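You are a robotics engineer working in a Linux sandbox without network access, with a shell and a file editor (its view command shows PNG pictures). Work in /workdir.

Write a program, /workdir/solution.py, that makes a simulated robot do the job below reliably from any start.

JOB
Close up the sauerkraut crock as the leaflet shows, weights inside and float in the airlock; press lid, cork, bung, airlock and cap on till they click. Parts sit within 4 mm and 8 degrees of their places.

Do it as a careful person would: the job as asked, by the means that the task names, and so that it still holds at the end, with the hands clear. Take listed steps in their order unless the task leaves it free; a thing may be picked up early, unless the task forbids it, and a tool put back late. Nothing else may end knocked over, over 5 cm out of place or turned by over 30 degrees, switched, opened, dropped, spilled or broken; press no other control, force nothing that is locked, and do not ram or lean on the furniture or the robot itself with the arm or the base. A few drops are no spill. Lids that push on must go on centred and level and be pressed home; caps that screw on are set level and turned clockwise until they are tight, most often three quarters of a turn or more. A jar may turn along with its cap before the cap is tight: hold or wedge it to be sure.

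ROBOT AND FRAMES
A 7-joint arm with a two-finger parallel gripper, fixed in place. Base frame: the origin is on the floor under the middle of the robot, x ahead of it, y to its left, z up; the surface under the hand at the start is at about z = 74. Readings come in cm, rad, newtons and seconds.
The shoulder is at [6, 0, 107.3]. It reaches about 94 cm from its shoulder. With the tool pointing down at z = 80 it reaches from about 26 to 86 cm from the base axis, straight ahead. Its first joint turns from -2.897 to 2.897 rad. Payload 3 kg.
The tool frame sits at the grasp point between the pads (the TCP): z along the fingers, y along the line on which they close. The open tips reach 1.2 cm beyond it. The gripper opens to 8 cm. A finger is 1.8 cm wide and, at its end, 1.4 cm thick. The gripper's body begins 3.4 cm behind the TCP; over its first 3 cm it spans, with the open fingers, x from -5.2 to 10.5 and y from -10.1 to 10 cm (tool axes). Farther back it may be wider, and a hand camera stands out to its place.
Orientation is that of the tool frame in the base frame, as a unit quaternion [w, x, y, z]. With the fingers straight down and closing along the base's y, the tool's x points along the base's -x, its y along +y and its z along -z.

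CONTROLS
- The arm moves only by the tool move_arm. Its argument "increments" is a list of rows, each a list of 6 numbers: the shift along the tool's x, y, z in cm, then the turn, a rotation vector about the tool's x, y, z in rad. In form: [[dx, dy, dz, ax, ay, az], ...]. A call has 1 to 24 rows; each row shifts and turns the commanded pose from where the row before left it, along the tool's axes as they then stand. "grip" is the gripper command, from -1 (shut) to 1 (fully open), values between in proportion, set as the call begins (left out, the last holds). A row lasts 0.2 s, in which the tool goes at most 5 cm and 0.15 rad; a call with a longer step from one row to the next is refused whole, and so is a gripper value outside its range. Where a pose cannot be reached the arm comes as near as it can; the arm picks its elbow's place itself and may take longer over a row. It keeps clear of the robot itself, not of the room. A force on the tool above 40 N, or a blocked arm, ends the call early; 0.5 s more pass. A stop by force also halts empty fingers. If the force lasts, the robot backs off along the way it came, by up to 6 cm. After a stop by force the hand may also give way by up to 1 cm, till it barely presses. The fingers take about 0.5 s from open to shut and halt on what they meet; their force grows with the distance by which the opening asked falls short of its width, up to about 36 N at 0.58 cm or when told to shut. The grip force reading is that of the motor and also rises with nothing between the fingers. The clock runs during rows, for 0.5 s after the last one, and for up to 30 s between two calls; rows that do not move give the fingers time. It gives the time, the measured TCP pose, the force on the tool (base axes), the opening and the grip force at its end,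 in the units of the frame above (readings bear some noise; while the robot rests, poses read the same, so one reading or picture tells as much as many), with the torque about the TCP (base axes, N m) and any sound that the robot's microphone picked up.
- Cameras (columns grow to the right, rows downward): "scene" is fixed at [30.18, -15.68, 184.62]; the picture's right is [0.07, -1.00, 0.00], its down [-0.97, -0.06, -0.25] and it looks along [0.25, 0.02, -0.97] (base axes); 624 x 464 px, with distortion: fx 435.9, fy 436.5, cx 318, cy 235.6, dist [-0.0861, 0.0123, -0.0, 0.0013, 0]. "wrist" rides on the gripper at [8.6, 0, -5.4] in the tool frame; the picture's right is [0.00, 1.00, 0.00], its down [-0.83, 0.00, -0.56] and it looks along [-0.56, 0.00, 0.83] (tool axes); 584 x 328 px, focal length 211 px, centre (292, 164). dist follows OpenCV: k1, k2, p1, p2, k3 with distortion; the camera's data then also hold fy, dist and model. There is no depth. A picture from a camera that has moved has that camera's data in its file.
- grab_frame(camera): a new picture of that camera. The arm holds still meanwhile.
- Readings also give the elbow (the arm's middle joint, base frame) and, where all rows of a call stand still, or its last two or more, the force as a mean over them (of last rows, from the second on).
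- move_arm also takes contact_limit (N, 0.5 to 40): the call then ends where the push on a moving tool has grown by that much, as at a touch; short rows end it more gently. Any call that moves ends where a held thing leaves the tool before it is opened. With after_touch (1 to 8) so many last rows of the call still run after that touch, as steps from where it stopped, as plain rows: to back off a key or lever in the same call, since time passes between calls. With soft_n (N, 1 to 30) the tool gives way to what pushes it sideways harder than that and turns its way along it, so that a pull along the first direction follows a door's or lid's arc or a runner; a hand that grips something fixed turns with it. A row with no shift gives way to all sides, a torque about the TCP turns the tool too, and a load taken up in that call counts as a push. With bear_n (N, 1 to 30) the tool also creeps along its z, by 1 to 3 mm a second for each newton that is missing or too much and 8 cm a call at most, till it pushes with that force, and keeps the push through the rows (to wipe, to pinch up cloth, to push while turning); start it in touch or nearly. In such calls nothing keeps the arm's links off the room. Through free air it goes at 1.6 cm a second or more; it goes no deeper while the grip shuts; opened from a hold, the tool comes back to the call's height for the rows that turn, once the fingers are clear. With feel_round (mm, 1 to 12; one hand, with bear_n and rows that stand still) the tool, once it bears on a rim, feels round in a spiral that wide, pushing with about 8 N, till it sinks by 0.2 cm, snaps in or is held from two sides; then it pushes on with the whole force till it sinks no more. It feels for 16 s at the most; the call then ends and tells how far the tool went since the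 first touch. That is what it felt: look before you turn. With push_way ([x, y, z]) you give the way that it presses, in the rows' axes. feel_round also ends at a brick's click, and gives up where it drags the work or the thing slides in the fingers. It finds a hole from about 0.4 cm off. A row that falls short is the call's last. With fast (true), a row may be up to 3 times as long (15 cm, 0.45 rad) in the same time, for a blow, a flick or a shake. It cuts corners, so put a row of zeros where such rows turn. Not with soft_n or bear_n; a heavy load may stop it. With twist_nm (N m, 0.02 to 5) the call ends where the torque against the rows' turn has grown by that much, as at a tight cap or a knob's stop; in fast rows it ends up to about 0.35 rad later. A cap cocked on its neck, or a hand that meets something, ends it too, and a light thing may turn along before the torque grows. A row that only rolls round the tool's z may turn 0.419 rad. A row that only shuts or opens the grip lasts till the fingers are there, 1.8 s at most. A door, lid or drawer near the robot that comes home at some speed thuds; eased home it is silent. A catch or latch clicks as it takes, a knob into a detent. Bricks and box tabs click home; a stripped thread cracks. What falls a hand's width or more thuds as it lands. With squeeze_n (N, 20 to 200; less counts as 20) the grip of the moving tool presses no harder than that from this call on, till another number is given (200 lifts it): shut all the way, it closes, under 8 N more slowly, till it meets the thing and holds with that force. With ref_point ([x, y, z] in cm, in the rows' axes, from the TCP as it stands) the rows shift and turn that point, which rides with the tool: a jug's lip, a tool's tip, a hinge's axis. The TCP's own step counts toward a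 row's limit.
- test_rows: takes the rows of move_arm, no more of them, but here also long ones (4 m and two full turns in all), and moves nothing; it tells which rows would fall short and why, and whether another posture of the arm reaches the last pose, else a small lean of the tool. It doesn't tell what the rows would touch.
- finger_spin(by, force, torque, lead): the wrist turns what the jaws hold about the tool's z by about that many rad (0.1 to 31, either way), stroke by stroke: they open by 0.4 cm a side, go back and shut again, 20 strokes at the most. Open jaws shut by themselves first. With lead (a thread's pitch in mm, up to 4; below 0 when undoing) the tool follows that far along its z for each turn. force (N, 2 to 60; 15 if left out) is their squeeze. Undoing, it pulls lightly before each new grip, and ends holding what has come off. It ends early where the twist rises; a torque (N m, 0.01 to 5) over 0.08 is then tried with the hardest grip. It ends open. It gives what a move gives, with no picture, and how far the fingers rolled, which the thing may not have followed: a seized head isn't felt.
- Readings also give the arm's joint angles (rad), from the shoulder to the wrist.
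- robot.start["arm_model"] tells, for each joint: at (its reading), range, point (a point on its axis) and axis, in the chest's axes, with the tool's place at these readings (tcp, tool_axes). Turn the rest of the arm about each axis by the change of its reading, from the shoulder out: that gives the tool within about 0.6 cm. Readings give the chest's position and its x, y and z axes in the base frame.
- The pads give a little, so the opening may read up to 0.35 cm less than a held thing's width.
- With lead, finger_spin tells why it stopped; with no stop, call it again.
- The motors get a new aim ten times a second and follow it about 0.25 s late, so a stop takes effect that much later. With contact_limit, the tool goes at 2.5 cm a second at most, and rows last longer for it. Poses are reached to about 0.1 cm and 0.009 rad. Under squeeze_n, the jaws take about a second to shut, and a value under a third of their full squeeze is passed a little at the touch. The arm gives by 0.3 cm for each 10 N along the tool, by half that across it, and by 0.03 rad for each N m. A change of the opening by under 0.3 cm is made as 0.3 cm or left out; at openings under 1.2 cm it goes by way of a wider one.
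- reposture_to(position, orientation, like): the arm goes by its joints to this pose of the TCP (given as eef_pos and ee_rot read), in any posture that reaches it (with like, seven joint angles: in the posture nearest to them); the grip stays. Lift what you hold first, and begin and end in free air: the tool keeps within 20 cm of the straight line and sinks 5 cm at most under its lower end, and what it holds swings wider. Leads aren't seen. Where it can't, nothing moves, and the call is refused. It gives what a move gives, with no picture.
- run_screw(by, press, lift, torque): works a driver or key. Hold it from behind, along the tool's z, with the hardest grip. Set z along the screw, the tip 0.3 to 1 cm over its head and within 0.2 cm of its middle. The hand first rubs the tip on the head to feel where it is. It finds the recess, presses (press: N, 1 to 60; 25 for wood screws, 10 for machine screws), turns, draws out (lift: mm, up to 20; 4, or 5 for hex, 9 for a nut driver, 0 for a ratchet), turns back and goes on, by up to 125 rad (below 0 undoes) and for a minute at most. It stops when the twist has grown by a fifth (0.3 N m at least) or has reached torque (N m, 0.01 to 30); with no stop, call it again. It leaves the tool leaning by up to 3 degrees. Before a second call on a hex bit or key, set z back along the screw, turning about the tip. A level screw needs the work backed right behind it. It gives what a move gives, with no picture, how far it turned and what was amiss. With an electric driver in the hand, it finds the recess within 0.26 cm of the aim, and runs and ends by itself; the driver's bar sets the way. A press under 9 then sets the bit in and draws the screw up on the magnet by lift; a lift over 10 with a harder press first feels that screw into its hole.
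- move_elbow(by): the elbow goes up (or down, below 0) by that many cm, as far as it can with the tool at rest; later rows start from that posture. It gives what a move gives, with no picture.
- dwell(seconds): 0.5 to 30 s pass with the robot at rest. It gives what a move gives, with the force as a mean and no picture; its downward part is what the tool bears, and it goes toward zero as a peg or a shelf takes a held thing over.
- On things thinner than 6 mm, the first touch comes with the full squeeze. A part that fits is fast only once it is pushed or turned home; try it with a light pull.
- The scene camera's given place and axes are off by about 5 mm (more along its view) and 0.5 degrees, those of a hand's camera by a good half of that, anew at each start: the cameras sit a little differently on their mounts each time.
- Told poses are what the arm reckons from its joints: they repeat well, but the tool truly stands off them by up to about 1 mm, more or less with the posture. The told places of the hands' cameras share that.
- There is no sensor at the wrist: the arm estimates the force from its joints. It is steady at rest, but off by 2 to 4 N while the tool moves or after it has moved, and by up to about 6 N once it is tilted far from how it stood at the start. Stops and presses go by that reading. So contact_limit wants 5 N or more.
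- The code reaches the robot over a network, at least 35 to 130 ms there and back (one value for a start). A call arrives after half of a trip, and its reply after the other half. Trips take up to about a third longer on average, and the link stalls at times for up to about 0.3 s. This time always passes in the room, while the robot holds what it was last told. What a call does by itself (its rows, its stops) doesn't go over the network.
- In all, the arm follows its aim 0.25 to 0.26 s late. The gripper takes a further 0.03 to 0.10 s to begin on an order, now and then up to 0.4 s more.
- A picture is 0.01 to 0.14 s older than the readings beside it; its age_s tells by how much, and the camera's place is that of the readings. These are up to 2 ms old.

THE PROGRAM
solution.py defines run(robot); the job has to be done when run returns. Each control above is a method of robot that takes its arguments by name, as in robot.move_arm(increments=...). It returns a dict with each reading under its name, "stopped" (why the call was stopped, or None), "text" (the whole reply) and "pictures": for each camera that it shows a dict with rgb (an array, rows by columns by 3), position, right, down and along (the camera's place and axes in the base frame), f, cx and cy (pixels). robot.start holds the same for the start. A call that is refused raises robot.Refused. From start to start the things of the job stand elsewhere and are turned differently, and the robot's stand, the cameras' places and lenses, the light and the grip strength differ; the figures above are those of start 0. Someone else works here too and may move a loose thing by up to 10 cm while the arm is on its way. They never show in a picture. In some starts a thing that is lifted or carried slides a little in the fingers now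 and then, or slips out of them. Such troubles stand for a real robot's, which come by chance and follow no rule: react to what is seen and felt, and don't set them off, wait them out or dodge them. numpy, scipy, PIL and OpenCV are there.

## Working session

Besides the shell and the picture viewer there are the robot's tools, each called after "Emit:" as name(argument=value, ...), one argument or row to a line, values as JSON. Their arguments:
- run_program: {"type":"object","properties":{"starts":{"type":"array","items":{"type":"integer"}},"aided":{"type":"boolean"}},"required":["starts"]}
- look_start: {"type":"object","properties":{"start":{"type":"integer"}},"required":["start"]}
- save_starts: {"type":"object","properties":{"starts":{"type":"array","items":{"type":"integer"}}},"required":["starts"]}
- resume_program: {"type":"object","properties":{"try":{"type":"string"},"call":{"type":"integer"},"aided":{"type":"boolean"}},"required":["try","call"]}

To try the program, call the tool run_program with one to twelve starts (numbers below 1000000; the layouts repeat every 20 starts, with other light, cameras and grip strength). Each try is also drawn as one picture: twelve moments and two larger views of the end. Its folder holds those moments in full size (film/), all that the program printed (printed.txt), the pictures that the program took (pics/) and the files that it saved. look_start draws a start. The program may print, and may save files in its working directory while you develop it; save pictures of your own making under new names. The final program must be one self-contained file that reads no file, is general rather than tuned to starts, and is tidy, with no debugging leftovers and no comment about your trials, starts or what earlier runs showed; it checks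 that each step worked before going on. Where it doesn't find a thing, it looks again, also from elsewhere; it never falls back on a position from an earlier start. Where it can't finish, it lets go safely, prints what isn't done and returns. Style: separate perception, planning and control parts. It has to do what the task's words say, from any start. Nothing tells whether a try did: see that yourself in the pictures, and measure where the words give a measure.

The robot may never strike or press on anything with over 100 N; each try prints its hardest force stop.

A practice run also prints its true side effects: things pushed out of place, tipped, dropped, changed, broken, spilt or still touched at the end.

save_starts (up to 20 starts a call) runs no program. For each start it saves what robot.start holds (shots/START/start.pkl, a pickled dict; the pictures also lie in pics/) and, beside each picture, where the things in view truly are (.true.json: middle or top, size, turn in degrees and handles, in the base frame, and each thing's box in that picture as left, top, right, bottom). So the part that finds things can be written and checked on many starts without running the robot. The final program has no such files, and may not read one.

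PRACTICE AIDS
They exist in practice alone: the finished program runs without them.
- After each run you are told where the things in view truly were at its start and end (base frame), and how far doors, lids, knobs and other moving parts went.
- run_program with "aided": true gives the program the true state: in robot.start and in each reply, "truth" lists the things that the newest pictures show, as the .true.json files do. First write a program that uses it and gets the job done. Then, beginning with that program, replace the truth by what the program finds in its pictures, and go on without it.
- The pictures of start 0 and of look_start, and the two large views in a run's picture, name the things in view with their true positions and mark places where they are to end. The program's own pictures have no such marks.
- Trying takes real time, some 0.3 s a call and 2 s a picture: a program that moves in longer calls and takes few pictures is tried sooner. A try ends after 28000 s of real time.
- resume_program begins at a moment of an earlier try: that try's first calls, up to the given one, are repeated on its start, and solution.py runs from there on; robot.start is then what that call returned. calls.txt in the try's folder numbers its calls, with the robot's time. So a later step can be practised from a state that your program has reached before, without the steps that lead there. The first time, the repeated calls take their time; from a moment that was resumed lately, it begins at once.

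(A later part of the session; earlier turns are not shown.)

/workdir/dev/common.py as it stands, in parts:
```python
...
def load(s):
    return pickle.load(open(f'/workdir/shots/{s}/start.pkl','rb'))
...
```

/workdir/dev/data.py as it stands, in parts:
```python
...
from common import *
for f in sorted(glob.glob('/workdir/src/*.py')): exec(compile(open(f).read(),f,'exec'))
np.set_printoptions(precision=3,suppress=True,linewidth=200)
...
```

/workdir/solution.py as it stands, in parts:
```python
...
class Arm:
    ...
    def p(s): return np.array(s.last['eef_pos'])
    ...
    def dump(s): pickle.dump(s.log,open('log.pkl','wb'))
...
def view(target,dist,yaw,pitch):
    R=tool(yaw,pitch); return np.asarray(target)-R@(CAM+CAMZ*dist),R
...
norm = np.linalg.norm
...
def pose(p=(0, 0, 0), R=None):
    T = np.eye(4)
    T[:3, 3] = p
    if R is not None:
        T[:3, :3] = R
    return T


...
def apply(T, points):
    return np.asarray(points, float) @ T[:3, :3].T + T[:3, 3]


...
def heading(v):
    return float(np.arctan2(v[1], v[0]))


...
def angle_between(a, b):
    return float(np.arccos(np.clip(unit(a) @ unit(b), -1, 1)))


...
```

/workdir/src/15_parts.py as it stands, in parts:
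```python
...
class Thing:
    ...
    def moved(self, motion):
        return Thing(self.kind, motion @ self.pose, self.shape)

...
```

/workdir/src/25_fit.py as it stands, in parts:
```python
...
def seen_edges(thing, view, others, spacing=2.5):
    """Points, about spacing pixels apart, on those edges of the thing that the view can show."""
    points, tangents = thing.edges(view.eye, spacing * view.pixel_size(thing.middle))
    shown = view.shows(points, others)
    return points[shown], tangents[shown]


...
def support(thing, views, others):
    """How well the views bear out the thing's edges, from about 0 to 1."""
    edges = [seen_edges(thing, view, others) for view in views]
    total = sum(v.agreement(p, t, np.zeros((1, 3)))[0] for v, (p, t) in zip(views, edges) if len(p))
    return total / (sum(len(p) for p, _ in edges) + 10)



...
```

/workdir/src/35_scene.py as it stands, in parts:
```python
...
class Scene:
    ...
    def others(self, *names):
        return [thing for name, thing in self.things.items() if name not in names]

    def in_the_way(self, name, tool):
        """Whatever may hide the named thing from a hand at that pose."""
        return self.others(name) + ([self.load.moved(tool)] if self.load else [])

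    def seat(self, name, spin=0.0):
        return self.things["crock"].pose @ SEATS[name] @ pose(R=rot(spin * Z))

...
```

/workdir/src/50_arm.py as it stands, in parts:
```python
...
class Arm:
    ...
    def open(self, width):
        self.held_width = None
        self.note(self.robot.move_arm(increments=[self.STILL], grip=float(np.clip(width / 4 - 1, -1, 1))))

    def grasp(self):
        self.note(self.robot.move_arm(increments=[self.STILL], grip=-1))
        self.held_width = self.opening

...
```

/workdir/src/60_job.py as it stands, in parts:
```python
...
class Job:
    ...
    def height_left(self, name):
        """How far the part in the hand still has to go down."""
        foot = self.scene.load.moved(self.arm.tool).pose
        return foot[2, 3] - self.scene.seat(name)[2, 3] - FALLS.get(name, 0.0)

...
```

```bash
cd /workdir; cat > dev/tail.py <<'EOF'


# ---------------- dev tail
import pickle, time, traceback
np.set_printoptions(precision=2, suppress=True, linewidth=200)
_NAMES={'sauerkraut crock':'crock','cabbage plate':'plate','crock weight':'weight','airlock float':'float','crock lid':'lid','cork':'cork','rubber bung':'bung','airlock':'airlock','airlock cap':'cap','airlock stand':'stand','leaflet':'leaflet'}
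_T=[]; _P=[]; _S={'depth':0,'n':0,'clock':0,'truth':[], 'job':None}
def _t(*a): _T.append(f"{_S['n']:4d} {_S['clock']:6.1f} "+'  '*_S['depth']+' '.join(str(x) for x in a))
class _Spy:
    def __init__(s,r): s.r=r; s.start=r.start; s.Refused=r.Refused
    def __getattr__(s,name):
        f=getattr(s.r,name)
        def call(**kw):
            _S['n']+=1
            try: o=f(**kw)
            except s.r.Refused as e: _t('REFUSED',name,e); raise
            if name=='grab_frame':
                _S['truth']=o.get('truth') or []
                return o
            _S['clock']=o['clock']
            extra=[l for l in o['text'].split('\n') if l and not l.startswith(('clock','eef_pos','ee_rot','ft_','gripper_','joint','elbow','chest'))]
            k={a:b for a,b in kw.items() if a not in('increments','position','orientation','like','push_way')}
            if name!='dwell': _t('.',name[:4],len(kw.get('increments',[])),k or '','p',np.array(o['eef_pos']),'F',np.round(o['ft_force'],0),'w',o['gripper_width'],'STOP '+str(o['stopped']) if o['stopped'] else '',[e[:150] for e in extra if 'picture' not in e and not e.startswith('stopped')] or '')
            return o
        return call
def _err(th):
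    kind='crock' if th.kind=='closed crock' else th.kind
    c=[t for t in _S['truth'] if _NAMES.get(t['name'])==kind]
    mid=apply(th.pose,SHAPES[kind].middle)
    if not c: return f'at {mid}'
    t=min(c,key=lambda t:norm(mid-t['centre']))
    return f"at {mid} err {mid-t['centre']} tilt {np.degrees(angle_between(th.pose[:3,2],Z)):.1f}/{t['tilt']} yaw {np.degrees(heading(th.pose[:3,0])):.0f}/{t['yaw']}"
def _wrap(cls,name,after=None):
    f=getattr(cls,name)
    def g(self,*a,**k):
        _t('>',name,*[x for x in a if isinstance(x,(str,float,int))]); _S['depth']+=1; t0=time.process_time()
        try: r=f(self,*a,**k)
        except Exception as e: _t('!!',type(e).__name__,e); raise
        finally: _S['depth']-=1
        if after: _t('<',name,f'({time.process_time()-t0:.1f}s)',after(self,r,*a))
        return r
    setattr(cls,name,g)
def _look(f):
    def g(self):
        got={}; G=self.robot.grab_frame
        class R:
            def __getattr__(s,n): return getattr(robot,n)
            def grab_frame(s,**k): got['o']=G(**k); return got['o']
        robot=self.robot; self.robot=R()
        try: v=f(self)
        finally: self.robot=robot
        sc=_S['job'].scene; v.index=len(_P)
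        _P.append(dict(rgb=got['o']['pictures']['wrist']['rgb'],tool=v.tool,w=v.opening,truth=_S['truth'],call=_S['n'],fitted=list(sc.fitted),things={n:(t.kind,t.pose) for n,t in sc.things.items()},load=sc.load and (sc.load.kind,sc.load.pose)))
        _t('pic',v.index)
        return v
    return g
Arm.look=_look(Arm.look)
def _sup(sc,name,views):
    return f"sup {[round(support(sc.things[name],[v],sc.in_the_way(name,v.tool)),2) for v in views]} n {[len(seen_edges(sc.things[name],v,sc.in_the_way(name,v.tool))[0]) for v in views]}"
for _n in [n for n,f in vars(Job).items() if callable(f) and not n.startswith('_') and n not in('go_to','rise','hand_over_seat','height_left','run','persist','view_of')]:
    _wrap(Job,_n,(lambda s,r,*a:f'{r} '+(f'left {s.height_left(a[0]):.2f}' if s.scene.load else '')) if _n in('insert','line_up','inspect') else None)
_wrap(Scene,'locate',lambda s,r,name,views,*a:f'{r} {_err(s.things[name])} {_sup(s,name,views)}')
_wrap(Scene,'search',lambda s,r,names,*a:''.join(f'\n                {n} '+(_err(s.things[n]) if n in s.things else 'NONE') for n in names))
_wrap(Scene,'trace_crock',lambda s,r,*a:r)
_wrap(Scene,'follow_load',lambda s,r,view,*a:f'{r} held {s.load.pose[:3,3]} {_err(s.load.moved(view.tool))} sup {support(s.load.moved(view.tool),[view],s.others()):.2f}')
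_wrap(Scene,'seated_part',lambda s,r,name,spin,views,*a:r and f'{_err(r)} off {r.pose[:3,3]-s.seat(name,spin)[:3,3]} sup {support(r,views,s.others(name)):.2f}')
_wrap(Planner,'picks',lambda s,r,*a:[round(p.cost,1) for p in r[:3]])
_wrap(Planner,'direct_pick',lambda s,r,*a:r and (round(r.cost,1),np.degrees(r.grasp.style).round()))
def run(robot):
    job=None
    try:
        job=_S['job']=Job(_Spy(robot)); job.run()
    except Exception: print(traceback.format_exc()[-1500:])
    finally:
        open('trace.txt','w').write('\n'.join(_T)+'\n')
        pickle.dump(dict(pics=_P,camera=job and vars(job.arm.camera),table=job and job.scene.table,hue=job and job.scene.hue,start={k:v for k,v in robot.start.items()}),open('log.pkl','wb'))
        print('calls',_S['n'],'pics',len(_P),'clock',_S['clock'])
EOF
cat > dev/build.py <<'EOF'
import glob,sys,re
parts=[open(f).read().strip('\n') for f in sorted(glob.glob('/workdir/src/*.py'))]
text='\n\n\n'.join(parts)+'\n'
text=re.sub(r'\n{4,}','\n\n\n',text)
if 'dev' in sys.argv: text+=open('/workdir/dev/tail.py').read()
open('/workdir/solution.py','w').write(text)
compile(text,'solution.py','exec')
print(len(text.splitlines()),'lines; long:',[i+1 for i,l in enumerate(text.split('# ---------------- dev tail')[0].splitlines()) if len(l)>120])
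EOF
python dev/build.py dev; python -c "
import solution as s, pickle
S=pickle.load(open('shots/0/start.pkl','rb'))
class R: start=S; Refused=Exception
j=s.Job(R); print(j.arm.camera.mount); print(S['text'][:600]); print(S['pictures']['scene'].keys())
"; python -m pyflakes solution.py 2>&1 | head
```

```text
1805 lines; long: [1446]
[[-0.   -0.83 -0.56  8.63]
 [ 1.   -0.   -0.   -0.16]
 [ 0.   -0.56  0.83 -5.45]
 [ 0.    0.    0.    1.  ]]
clock: 0.0
eef_pos: [40.53, 26.65, 101.64]
ee_rot: [0.0, 0.0, 1.0, 0.0]
ft_force: [0.0, 0.0, 0.0]
ft_torque: [0.0, 0.0, 0.0]
gripper_width: 8.01
gripper_force: 0.0
joint angles: [0.649, -0.264, 0.007, 2.512, 0.002, 0.894, 0.656]
elbow: [5.69, -0.11, 139.99]
chest position: [-0.02, -0.0, 107.31]
chest axes: [[1.0, 0.0, 0.0], [0.0, 1.0, 0.0], [0.0, 0.0, 1.0]]
dict_keys(['position', 'right', 'down', 'along', 'f', 'cx', 'cy', 'fy', 'dist', 'model', 'age_s', 'rgb'])
python3.13: No module named pyflakes
```

Emit:
run_program(
  starts=[0],
  aided=true,
)

```text
start 0: the program ran to its end; ended at 226 s after 148 calls; force stops 0; side effects: none; picture: runs/014_start0/film.png
truly, at the start (base frame, cm): sauerkraut crock middle [44.9, -11.8, 80.0], turned -174.0 degrees; cabbage plate middle [66.7, -22.7, 76.1], turned -179.0 degrees; crock weight middle [53.0, -42.1, 75.6], turned 24.0 degrees; crock weight middle [84.9, -1.8, 75.6], turned -61.0 degrees; airlock float middle [63.8, 32.9, 75.5], turned 179.0 degrees; crock lid middle [66.4, 7.0, 75.8], turned -91.0 degrees; cork middle [78.4, 15.8, 74.9], turned -17.0 degrees; rubber bung middle [54.0, 11.8, 75.5], turned 134.0 degrees; airlock middle [91.8, 13.9, 75.8], turned 124.0 degrees; airlock cap middle [44.5, 10.3, 74.6], turned 118.0 degrees; airlock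 stand middle [72.0, 26.0, 75.3], turned -90.0 degrees
truly, at the end (base frame, cm): sauerkraut crock middle [44.9, -11.8, 80.0], turned -174.0 degrees; cabbage plate middle [44.9, -11.8, 82.5], turned -179.0 degrees; crock weight middle [46.4, -9.2, 82.5], turned -30.0 degrees; crock weight middle [43.4, -14.3, 82.5], turned 149.0 degrees; airlock float middle [63.8, 32.9, 75.5], turned 179.0 degrees; crock lid middle [66.3, 6.9, 75.8], turned -91.0 degrees; cork middle [78.4, 15.8, 74.9], turned -17.0 degrees; rubber bung middle [54.0, 11.8, 75.5], turned 134.0 degrees; airlock middle [91.8, 13.9, 75.8], turned 124.0 degrees; airlock cap middle [44.5, 10.3, 74.6], turned 118.0 degrees; airlock stand middle [72.0, 26.0, 75.3], turned -90.0 degrees
plate seated True clicked False
first weight seated True clicked False
second weight seated True clicked False
lid: it slipped out of the fingers
, in persist
    return step(name)
  File "solution.py", line 1765, in g
    try: r=f(self,*a,**k)
           ~^^^^^^^^^^^^^
  File "solution.py", line 1686, in fit
    self.fetch(name)
    ~~~~~~~~~~^^^^^^
  File "solution.py", line 1765, in g
    try: r=f(self,*a,**k)
           ~^^^^^^^^^^^^^
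  File "solution.py", line 1600, in fetch
    return self.take(name, direct, view)
           ~~~~~~~~~^^^^^^^^^^^^^^^^^^^^
  File "solution.py", line 1765, in g
    try: r=f(self,*a,**k)
           ~^^^^^^^^^^^^^
  File "solution.py", line 1571, in take
    arm.move(shifted(pick.way.hover, max(arm.tool[2, 3] - pick.way.hover[2, 3], 0) * Z), 1.0)
    ~~~~~~~~^^^^^^^^^^^^^^^^^^^^^^^^^^^^^^^^^^^^^^^^^^^^^^^^^^^^^^^^^^^^^^^^^^^^^^^^^^^^^^^^^
  File "solution.py", line 1382, in move
    if self.note(self.robot.move_arm(increments=rows, **options)):
       ~~~~~~~~~^^^^^^^^^^^^^^^^^^^^^^^^^^^^^^^^^^^^^^^^^^^^^^^^^
  File "solution.py", line 1371, in note
    raise Slipped("it slipped out of the fingers")
<run_path>.Slipped: it slipped out of the fingers

During handling of the above exception, another exception occurred:

Traceback (most recent call last):
  File "solution.py", line 1800, in run
    job=_S['job']=Job(_Spy(robot)); job.run()
                                    ~~~~~~~^^
  File "solution.py", line 1720, in run
    self.persist(self.fit, name)
    ~~~~~~~~~~~~^^^^^^^^^^^^^^^^
  File "solution.py", line 1706, in persist
    raise Impasse("holding")
<run_path>.Impasse: holding

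calls 148 pics 29 clock 226.1
```

```bash
cd /workdir; cut -c1-230 runs/014_start0/trace.txt | sed -n '30,400p'
```

```text
                airlock at [91.81 13.92 75.75] err [ 0.01  0.02 -0.05] tilt 90.0/90 yaw -146/124.0
                cap at [44.51 10.33 74.62] err [0.01 0.03 0.02] tilt 0.0/0 yaw 0/118.0
                bung at [54.04 11.85 75.44] err [ 0.04  0.05 -0.06] tilt 0.0/0 yaw -0/134.0
                float at [63.77 32.87 75.49] err [-0.03 -0.03 -0.01] tilt 0.0/0 yaw 0/179.0
                cork at [78.41 15.78 74.91] err [ 0.01 -0.02  0.01] tilt 85.0/85 yaw 162/-17.0
  28   30.2 > picks plate
  28   30.2 < picks (0.6s) [np.float64(0.2), np.float64(0.2), np.float64(0.2)]
  28   30.2 > picks first weight
  28   30.2 < picks (0.2s) [np.float64(0.3), np.float64(0.6), np.float64(0.6)]
  28   30.2 > picks second weight
  28   30.2 < picks (0.1s) [np.float64(0.9), np.float64(1.0), np.float64(1.7)]
  28   30.2 > picks lid
  28   30.2 < picks (0.4s) [np.float64(0.3), np.float64(0.3), np.float64(0.3)]
  28   30.2 > picks cork
  28   30.2 < picks (0.1s) [np.float64(0.2), np.float64(0.3), np.float64(0.4)]
  28   30.2 > picks bung
  28   30.2 < picks (0.4s) [np.float64(0.2), np.float64(0.3), np.float64(0.3)]
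  28   30.2 > picks airlock
  28   30.2 < picks (0.1s) [np.float64(1.4), np.float64(1.5), np.float64(2.1)]
  28   30.2 > picks float
  28   30.2 < picks (0.4s) [np.float64(0.1), np.float64(0.2), np.float64(0.2)]
  28   30.2 > picks cap
  28   30.2 < picks (0.5s) [np.float64(0.5), np.float64(0.5), np.float64(0.5)]
  28   30.2 > fit plate
  28   30.2   > fetch plate
  28   30.2     > watch plate
  29   49.1       . repo 0  p [ 71.95 -21.54  91.62] F [1. 1. 0.] w 1.46  
  31   50.1       pic 9
  31   50.1       > locate plate
  31   50.1       < locate (0.0s) True at [ 66.77 -22.7   76.05] err [ 0.07  0.   -0.05] tilt 0.0/0 yaw 0/-179.0 sup [np.float64(0.82)] n [153]
  31   50.1       > check_neighbours plate
  31   50.1     > picks plate
  31   50.1     < picks (0.6s) [np.float64(0.3), np.float64(0.3), np.float64(0.3)]
  31   50.1     > direct_pick plate
  31   50.1     < direct_pick (0.7s) (np.float64(1.8), array([0., 0.]))
  31   50.1     > take plate
  32   52.5       . move 1 {'grip': -0.050000000000000044} p [ 71.95 -21.53  91.62] F [1. 1. 0.] w 3.77  ['mean force: [0.68, 0.73, 0.45]']
  33   54.6       . repo 0  p [ 66.74 -22.7   90.83] F [1. 0. 2.] w 3.77  
  34   56.4       . move 6  p [ 66.79 -22.69  83.14] F [-0. -1.  2.] w 3.77  
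  36   57.4       pic 10
  36   57.4       > locate plate 0.5
  36   57.4       < locate (0.1s) True at [ 66.76 -22.71  76.02] err [ 0.06 -0.01 -0.08] tilt 0.0/0 yaw 0/-179.0 sup [np.float64(0.82), np.float64(0.81)] n [153, 348]
  37   60.3       . move 11 {'contact_limit': 8} p [ 66.77 -22.7   77.91] F [1. 1. 3.] w 3.77  
  38   62.1       . move 6 {'contact_limit': 8} p [ 66.77 -22.71  76.97] F [-0.  0.  3.] w 3.77  
  39   63.0       . move 1 {'grip': -1} p [ 66.76 -22.69  76.98] F [-0. -0.  3.] w 1.79  ['mean force: [-0.41, -0.5, 2.6]']
  40   64.4       . move 4  p [ 66.76 -22.68  78.46] F [-1.  0. -0.] w 1.79  
  41   66.0       . move 5  p [ 66.73 -22.68  83.23] F [ 1.  1. -0.] w 1.79  
  42   67.3       . move 4  p [ 66.68 -22.65  92.41] F [1. 0. 0.] w 1.79  
  42   67.3   > insert plate
  42   67.3     > line_up plate
  44   68.4       pic 11
  44   68.4       > follow_load
  44   68.4       < follow_load (0.2s) None held [0.05 0.   3.09] at [ 66.71 -22.64  91.49] err [ 0.01 -0.04 -0.11] tilt 0.1/0 yaw 1/-179.0 sup 0.74
  45   71.0       . repo 0  p [ 44.94 -11.75  92.66] F [ 1. -1.  1.] w 1.79  
  46   72.0       . move 2  p [ 44.94 -11.87  91.36] F [2. 1. 2.] w 1.79  
  48   73.0       pic 12
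  48   73.0       > follow_load
  48   73.0       < follow_load (0.3s) None held [0.07 0.   3.11] at [ 44.83 -11.87  90.37] err [-0.07  0.03 -0.13] tilt 1.0/0 yaw 0/-179.0 sup 0.74
  48   73.0       > locate crock 0.4
  48   73.0       < locate (0.1s) True at [ 44.87 -11.84  79.89] err [-0.03 -0.04 -0.11] tilt 0.0/0 yaw -0/-174.0 sup [np.float64(0.82)] n [273]
  49   74.4       . move 2  p [ 45.   -11.76  89.84] F [-1.  0.  0.] w 1.79  
  51   75.5       pic 13
  51   75.5       > follow_load
  51   75.5       < follow_load (0.2s) None held [ 0.08 -0.    3.11] at [ 44.84 -11.79  88.82] err [-0.06  0.01 -0.08] tilt 0.2/1 yaw 0/-179.0 sup 0.75
  51   75.5       > locate crock 0.4
  51   75.5       < locate (0.0s) True at [ 44.86 -11.82  79.91] err [-0.04 -0.02 -0.09] tilt 0.0/0 yaw -0/-174.0 sup [np.float64(0.85)] n [325]
  52   77.0       . move 3  p [ 44.96 -11.78  89.33] F [ 0. -0.  2.] w 1.79  
  52   77.0     < line_up (1.1s) 1.7763568394002505e-15 left 5.91
  53   82.4     . move 24 {'contact_limit': 6} p [ 45.   -11.81  86.49] F [-0.  2.  3.] w 1.79  
  54   87.7     . move 24 {'contact_limit': 6} p [ 44.93 -11.79  83.61] F [-1.  2.  3.] w 1.79  
  55   89.2     . move 6 {'contact_limit': 6} p [ 45.01 -11.83  83.48] F [1. 1. 2.] w 1.79 STOP stopped in row 4: the force on the tool changed by as much as was asked; the commanded pose now lies on the row's line, as far along a
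  55   89.2   < insert (1.1s) 1.7763568394002505e-15 left 0.06
  55   89.2   > let_go plate 2.69
  56   90.1     . move 1 {'grip': -0.3275} p [ 44.88 -11.85  83.48] F [1. 1. 1.] w 2.7  ['mean force: [1.24, 1.1, 1.53]']
  57   91.5     . move 4  p [ 44.97 -11.8   86.45] F [-2.  1. -0.] w 2.7  
  58   92.5     . move 2  p [ 44.95 -11.82  90.8 ] F [-1.  1. -0.] w 2.7  
  58   92.5   > inspect plate 1.7763568394002505e-15
  59   94.2     . repo 0  p [46.65 -9.63 93.01] F [ 1. -1. -0.] w 2.7  
  61   95.2     pic 14
  61   95.2     > locate crock
  61   95.2     < locate (0.0s) True at [ 44.87 -11.81  79.84] err [-0.03 -0.01 -0.16] tilt 0.0/0 yaw -0/-174.0 sup [np.float64(0.77)] n [499]
  61   95.2     > seated_part plate 1.7763568394002505e-15
  61   95.2     < seated_part (0.0s) at [ 44.89 -11.84  82.36] err [-0.01 -0.04 -0.14] tilt 0.4/0 yaw 0/-179.0 off [ 0.02 -0.01  0.02] sup 0.84
  61   95.2   < inspect (0.2s) True 
  61   95.2 > fit first weight
  61   95.2   > fetch first weight
  61   95.2     > watch first weight
  62   97.3       . repo 0  p [ 55.64 -37.53  91.15] F [2. 0. 0.] w 2.7  
  64   98.4       pic 15
  64   98.4       > locate first weight
  64   98.4       < locate (0.1s) True at [ 53.03 -42.19  75.43] err [ 0.03 -0.09 -0.17] tilt 0.0/0 yaw 23/24.0 sup [np.float64(0.42)] n [194]
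  64   98.4       > check_neighbours first weight
  64   98.4     > picks first weight
  64   98.4     < picks (0.1s) [np.float64(0.3), np.float64(0.3), np.float64(0.7)]
  64   98.4     > direct_pick first weight
  64   98.4     < direct_pick (1.3s) (np.float64(1.6), array([ 0., 90.]))
  64   98.4     > take first weight
  65  100.9       . move 1 {'grip': -0.19999999999999996} p [ 55.64 -37.44  91.12] F [ 1. -1. -1.] w 3.2  ['mean force: [1.02, -1.08, -0.56]']
  66  102.7       . repo 0  p [ 54.08 -39.54  90.61] F [1. 1. 3.] w 3.2  
  67  104.5       . repo 0  p [ 53.07 -42.19  90.85] F [-0.  3.  1.] w 3.2  
  68  106.2       . move 6  p [ 52.95 -42.21  82.71] F [-1.  1.  3.] w 3.2  
  70  107.3       pic 16
  70  107.3       > locate first weight 0.5
  70  107.3       < locate (0.1s) True at [ 52.94 -41.96  75.39] err [-0.06  0.14 -0.21] tilt 0.0/0 yaw 24/24.0 sup [np.float64(0.36), np.float64(0.65)] n [195, 404]
  71  110.3       . move 11 {'contact_limit': 8} p [ 52.99 -41.99  77.47] F [0. 0. 3.] w 3.2  
  72  112.6       . move 5 {'contact_limit': 8} p [ 52.9  -41.96  76.82] F [2. 1. 4.] w 3.2  
  73  113.6       . move 1 {'grip': -1} p [ 52.91 -41.98  76.82] F [2. 2. 6.] w 1.17  ['mean force: [2.42, 0.97, 4.62]']
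  74  114.9       . move 4  p [ 52.85 -42.02  78.23] F [-0. -1. -1.] w 1.17  
  75  116.5       . move 5  p [ 53.11 -42.2   82.87] F [-0.  1. -2.] w 1.17  
  76  117.8       . move 4  p [ 53.07 -42.28  92.52] F [ 1.  2. -2.] w 1.17  
  76  117.8   > insert first weight
  76  117.8     > line_up first weight
  78  118.9       pic 17
  78  118.9       > follow_load
  78  118.9       < follow_load (0.3s) None held [3.05 0.   3.  ] at [ 53.08 -42.22  91.11] err [-0.02  0.18 -0.19] tilt 0.2/0 yaw 23/23.0 sup 0.68
  79  121.3       . repo 0  p [ 53.1  -24.37  93.52] F [ 1.  0. -1.] w 1.17  
  80  123.0       . repo 0  p [46.37 -9.14 92.48] F [ 2. -1.  1.] w 1.17  
  81  124.0       . move 2  p [46.37 -9.13 91.34] F [0. 0. 1.] w 1.17  
  83  125.0       pic 18
  83  125.0       > follow_load
  83  125.0       < follow_load (0.3s) None held [ 3.08 -0.01  2.92] at [46.37 -9.07 89.92] err [ 0.07  0.13 -0.18] tilt 0.6/0 yaw -30/-30.0 sup 0.69
  83  125.0       > locate crock 0.4
  83  125.0       < locate (0.0s) True at [ 44.84 -11.77  79.88] err [-0.06  0.03 -0.12] tilt 0.0/0 yaw -0/-174.0 sup [np.float64(0.65)] n [341]
  84  126.4       . move 2  p [46.38 -9.13 89.65] F [0. 1. 0.] w 1.17  
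  86  127.5       pic 19
  86  127.5       > follow_load
  86  127.5       < follow_load (0.3s) None held [ 3.08 -0.01  2.92] at [46.42 -9.07 88.32] err [ 0.12  0.13 -0.18] tilt 0.3/1 yaw -30/-30.0 sup 0.66
  86  127.5       > locate crock 0.4
  86  127.5       < locate (0.1s) True at [ 44.88 -11.77  79.89] err [-0.02  0.03 -0.11] tilt 0.0/0 yaw -0/-174.0 sup [np.float64(0.65)] n [311]
  87  129.1       . move 3  p [46.35 -9.16 89.25] F [ 0.  0. -1.] w 1.17  
  87  129.1     < line_up (1.5s) -0.5235987755982974 left 5.50
  88  134.5     . move 24 {'contact_limit': 6} p [46.34 -9.12 86.33] F [1. 3. 1.] w 1.17  
  89  139.9     . move 24 {'contact_limit': 6} p [46.42 -9.1  83.77] F [1. 0. 2.] w 1.17  
  90  140.9     . move 3 {'contact_limit': 6} p [46.43 -9.1  83.74] F [ 0. -1.  2.] w 1.17 STOP stopped in row 3: the force on the tool changed by as much as was asked; the commanded pose now lies on the row's line, as far along a
  90  140.9   < insert (1.5s) -0.5235987755982974 left -0.00
  90  140.9   > let_go first weight 2.07
  91  141.9     . move 1 {'grip': -0.48250000000000004} p [46.42 -9.11 83.75] F [0. 0. 1.] w 2.08  ['mean force: [0.29, -0.05, 0.99]']
  92  143.4     . move 4  p [46.4  -9.09 86.77] F [-0.  2.  1.] w 2.08  
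  93  144.4     . move 2  p [46.37 -9.11 90.78] F [ 0. -0.  2.] w 2.08  
  93  144.4   > inspect first weight -0.5235987755982974
  94  146.4     . repo 0  p [ 47.32 -10.3   91.69] F [-2.  1.  2.] w 2.08  
  95  148.3     . repo 0  p [ 48.29 -11.15  92.91] F [-3.  2.  0.] w 2.08  
  97  149.4     pic 20
  97  149.4     > locate crock
  97  149.4     < locate (0.0s) True at [ 44.86 -11.82  79.87] err [-0.04 -0.02 -0.13] tilt 0.0/0 yaw -0/-174.0 sup [np.float64(0.81)] n [430]
  97  149.4     > seated_part first weight -0.5235987755982974
  97  149.4     < seated_part (0.1s) at [46.41 -9.13 82.37] err [ 0.01  0.07 -0.13] tilt 1.9/0 yaw -30/-30.0 off [-0.08 -0.02  0.08] sup 0.66
  97  149.4   < inspect (0.3s) True 
  97  149.4 > fit second weight
  97  149.4   > fetch second weight
  97  149.4     > watch second weight
  98  151.5       . repo 0  p [ 60.25 -10.14  93.1 ] F [-1. -1.  3.] w 2.08  
  99  153.3       . repo 0  p [71.62 -5.8  92.39] F [0. 1. 1.] w 2.08  
 100  155.1       . repo 0  p [81.11  1.96 91.06] F [ 2. -1. -0.] w 2.08  
 102  156.1       pic 21
 102  156.1       > locate second weight
 102  156.1       < locate (0.1s) True at [84.77 -1.83 75.47] err [-0.13 -0.03 -0.13] tilt 0.0/0 yaw -61/-61.0 sup [np.float64(0.41)] n [196]
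 102  156.1       > check_neighbours second weight
 102  156.1     > picks second weight
 102  156.1     < picks (0.1s) [np.float64(0.8), np.float64(0.9), np.float64(1.4)]
 102  156.1     > direct_pick second weight
 102  156.1     < direct_pick (0.1s) (np.float64(2.4), array([ 0., 90.]))
 102  156.1     > take second weight
 103  157.4       . move 1 {'grip': -0.19999999999999996} p [81.08  1.95 91.05] F [ 2. -1. -0.] w 3.17  ['mean force: [1.66, -1.38, -0.28]']
 104  159.1       . repo 0  p [80.6  -1.16 90.72] F [2. 0. 0.] w 3.17  
 105  160.8       . repo 0  p [79.81 -1.74 90.75] F [-0. -0. -0.] w 3.17  
 106  162.8       . move 7  p [84.82 -1.8  82.91] F [-2.  1.  2.] w 3.17  
 108  163.8       pic 22
 108  163.8       > locate second weight 0.5
 108  163.8       < locate (0.1s) True at [84.95 -1.79 75.4 ] err [ 0.05  0.01 -0.2 ] tilt 0.0/0 yaw -61/-61.0 sup [np.float64(0.4), np.float64(0.58)] n [194, 363]
 109  166.8       . move 11 {'contact_limit': 8} p [84.9  -1.85 77.45] F [-1.  1.  3.] w 3.17  
 110  168.4       . move 5 {'contact_limit': 8} p [84.88 -1.86 76.81] F [0. 1. 3.] w 3.17  
 111  169.3       . move 1 {'grip': -1} p [84.87 -1.87 76.8 ] F [0. 0. 2.] w 1.17  ['mean force: [0.19, 0.39, 2.08]']
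 112  171.4       . move 4  p [84.91 -1.84 78.29] F [ 1. -1. -3.] w 1.17  
 113  173.0       . move 5  p [84.77 -1.91 82.95] F [-1.  2. -2.] w 1.17  
 114  174.6       . move 5  p [79.59 -1.72 92.48] F [-0. -0. -3.] w 1.17  
 114  174.6   > insert second weight
 114  174.6     > line_up second weight
 116  175.6       pic 23
 116  175.6       > follow_load
 116  175.6       < follow_load (0.2s) None held [ 2.93 -0.02  3.43] at [79.79 -1.63 90.7 ] err [ 0.19  0.07 -0.2 ] tilt 1.2/2 yaw -61/-62.0 sup 0.65
 117  177.8       . repo 0  p [70.21 -8.73 94.89] F [ 1. -0. -3.] w 1.17  
 118  179.6       . repo 0  p [ 57.64 -13.17  95.12] F [ 2.  1. -1.] w 1.17  
 119  181.3       . repo 0  p [ 43.31 -14.35  92.94] F [ 1.  1. -1.] w 1.17  
 120  182.4       . move 2  p [ 43.39 -14.39  91.74] F [ 1. -1.  1.] w 1.17  
 122  183.5       pic 24
 122  183.5       > follow_load
 122  183.5       < follow_load (0.2s) None held [2.91 0.   3.44] at [ 43.33 -14.55  89.94] err [-0.07 -0.15 -0.16] tilt 0.4/1 yaw 149/149.0 sup 0.68
 122  183.5       > locate crock 0.4
 122  183.5       < locate (0.0s) True at [ 44.83 -11.83  79.89] err [-0.07 -0.03 -0.11] tilt 0.0/0 yaw -30/-174.0 sup [np.float64(0.73)] n [321]
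 123  184.8       . move 2  p [ 43.33 -14.42  90.1 ] F [ 1. -0.  2.] w 1.17  
 125  185.9       pic 25
 125  185.9       > follow_load
 125  185.9       < follow_load (0.3s) None held [2.91 0.   3.44] at [ 43.25 -14.57  88.31] err [-0.15 -0.17 -0.19] tilt 0.0/1 yaw 150/150.0 sup 0.66
 125  185.9       > locate crock 0.4
 125  185.9       < locate (0.0s) True at [ 44.83 -11.85  79.87] err [-0.07 -0.05 -0.13] tilt 0.0/0 yaw -30/-174.0 sup [np.float64(0.73)] n [282]
 126  187.4       . move 3  p [ 43.32 -14.36  89.64] F [-2.  0. -1.] w 1.17  
 126  187.4     < line_up (1.1s) 0.0 left 5.47
 127  192.8     . move 24 {'contact_limit': 6} p [ 43.37 -14.34  86.79] F [1. 0. 1.] w 1.17  
 128  198.2     . move 24 {'contact_limit': 6} p [ 43.4  -14.3   84.17] F [-1.  0.  4.] w 1.17  
 129  199.2     . move 2 {'contact_limit': 6} p [ 43.41 -14.3   84.13] F [ 0.  0. -1.] w 1.17 STOP stopped in row 2: the force on the tool changed by as much as was asked; the commanded pose now lies on the row's line, as far alon
 129  199.2   < insert (1.1s) 0.0 left -0.02
 129  199.2   > let_go second weight 2.07
 130  200.2     . move 1 {'grip': -0.48250000000000004} p [ 43.4  -14.24  84.13] F [-1. -0. -1.] w 2.08  ['mean force: [-0.3, -0.06, -0.86]']
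 131  201.5     . move 4  p [ 43.44 -14.23  87.11] F [-1.  1.  1.] w 2.08  
 132  202.5     . move 2  p [ 43.43 -14.23  90.81] F [0. 0. 0.] w 2.08  
 132  202.5   > inspect second weight 0.0
 133  204.5     . repo 0  p [ 43.17 -17.31  93.  ] F [ 1.  1. -0.] w 2.08  
 135  205.5     pic 26
 135  205.5     > locate crock
 135  205.5     < locate (0.0s) True at [ 44.85 -11.86  79.81] err [-0.05 -0.06 -0.19] tilt 0.0/0 yaw -30/-174.0 sup [np.float64(0.84)] n [341]
 135  205.5     > seated_part second weight 0.0
 135  205.5     < seated_part (0.1s) at [ 43.43 -14.3   82.38] err [ 0.03 -0.   -0.12] tilt 0.7/0 yaw 150/149.0 off [0.12 0.26 0.06] sup 0.51
 135  205.5   < inspect (0.3s) True 
 135  205.5 > fit lid
 135  205.5   > fetch lid
 135  205.5     > watch lid
 136  207.7       . repo 0  p [65.72  1.66 91.31] F [-1.  1.  1.] w 2.08  
 138  208.7       pic 27
 138  208.7       > locate lid
 138  208.7       < locate (0.1s) True at [66.33  6.95 75.64] err [-0.07 -0.05 -0.16] tilt 0.0/0 yaw -91/-91.0 sup [np.float64(0.89)] n [297]
 138  208.7       > check_neighbours lid
 138  208.7     > picks lid
 138  208.7     < picks (0.3s) [np.float64(0.1), np.float64(0.1), np.float64(0.3)]
 138  208.7     > direct_pick lid
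 138  208.7     < direct_pick (2.6s) (np.float64(0.6), array([ 0., 30.]))
 138  208.7     > take lid
 139  212.8       . move 1 {'grip': 0.6000000000000001} p [65.71  1.65 91.35] F [-0.  1.  1.] w 6.42  ['mean force: [-0.23, 1.25, 0.87]']
 140  214.4       . repo 0  p [66.32  6.93 90.77] F [ 2.  1. -1.] w 6.42  
 141  216.1       . move 6  p [66.4   6.96 82.91] F [-1.  0.  2.] w 6.42  
 143  217.2       pic 28
 143  217.2       > locate lid 0.5
 143  217.2       < locate (0.1s) True at [66.4   6.93 75.69] err [-0.   -0.07 -0.11] tilt 0.0/0 yaw -91/-91.0 sup [np.float64(0.88), np.float64(0.86)] n [298, 546]
 144  220.2       . move 11 {'contact_limit': 8} p [66.33  6.97 77.68] F [-0.  2.  4.] w 6.42  
 145  221.7       . move 5 {'contact_limit': 8} p [66.38  6.87 76.95] F [1. 1. 3.] w 6.42  
 146  223.2       . move 1 {'grip': -1} p [66.35  6.94 76.93] F [-0.  0.  1.] w 4.39  ['mean force: [0.25, 0.44, 2.29]']
 147  224.7       . move 4  p [66.42  6.96 78.38] F [-0.  1. -1.] w 4.39  
 148  226.1       . move 5  p [66.26  6.94 82.85] F [-0. -0. -2.] w 0.0 STOP stopped in row 5: the held thing left the tool; the commanded pose is now the measured one 
 148  226.1       !! Slipped it slipped out of the fingers
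 148  226.1     !! Slipped it slipped out of the fingers
 148  226.1   !! Slipped it slipped out of the fingers
```

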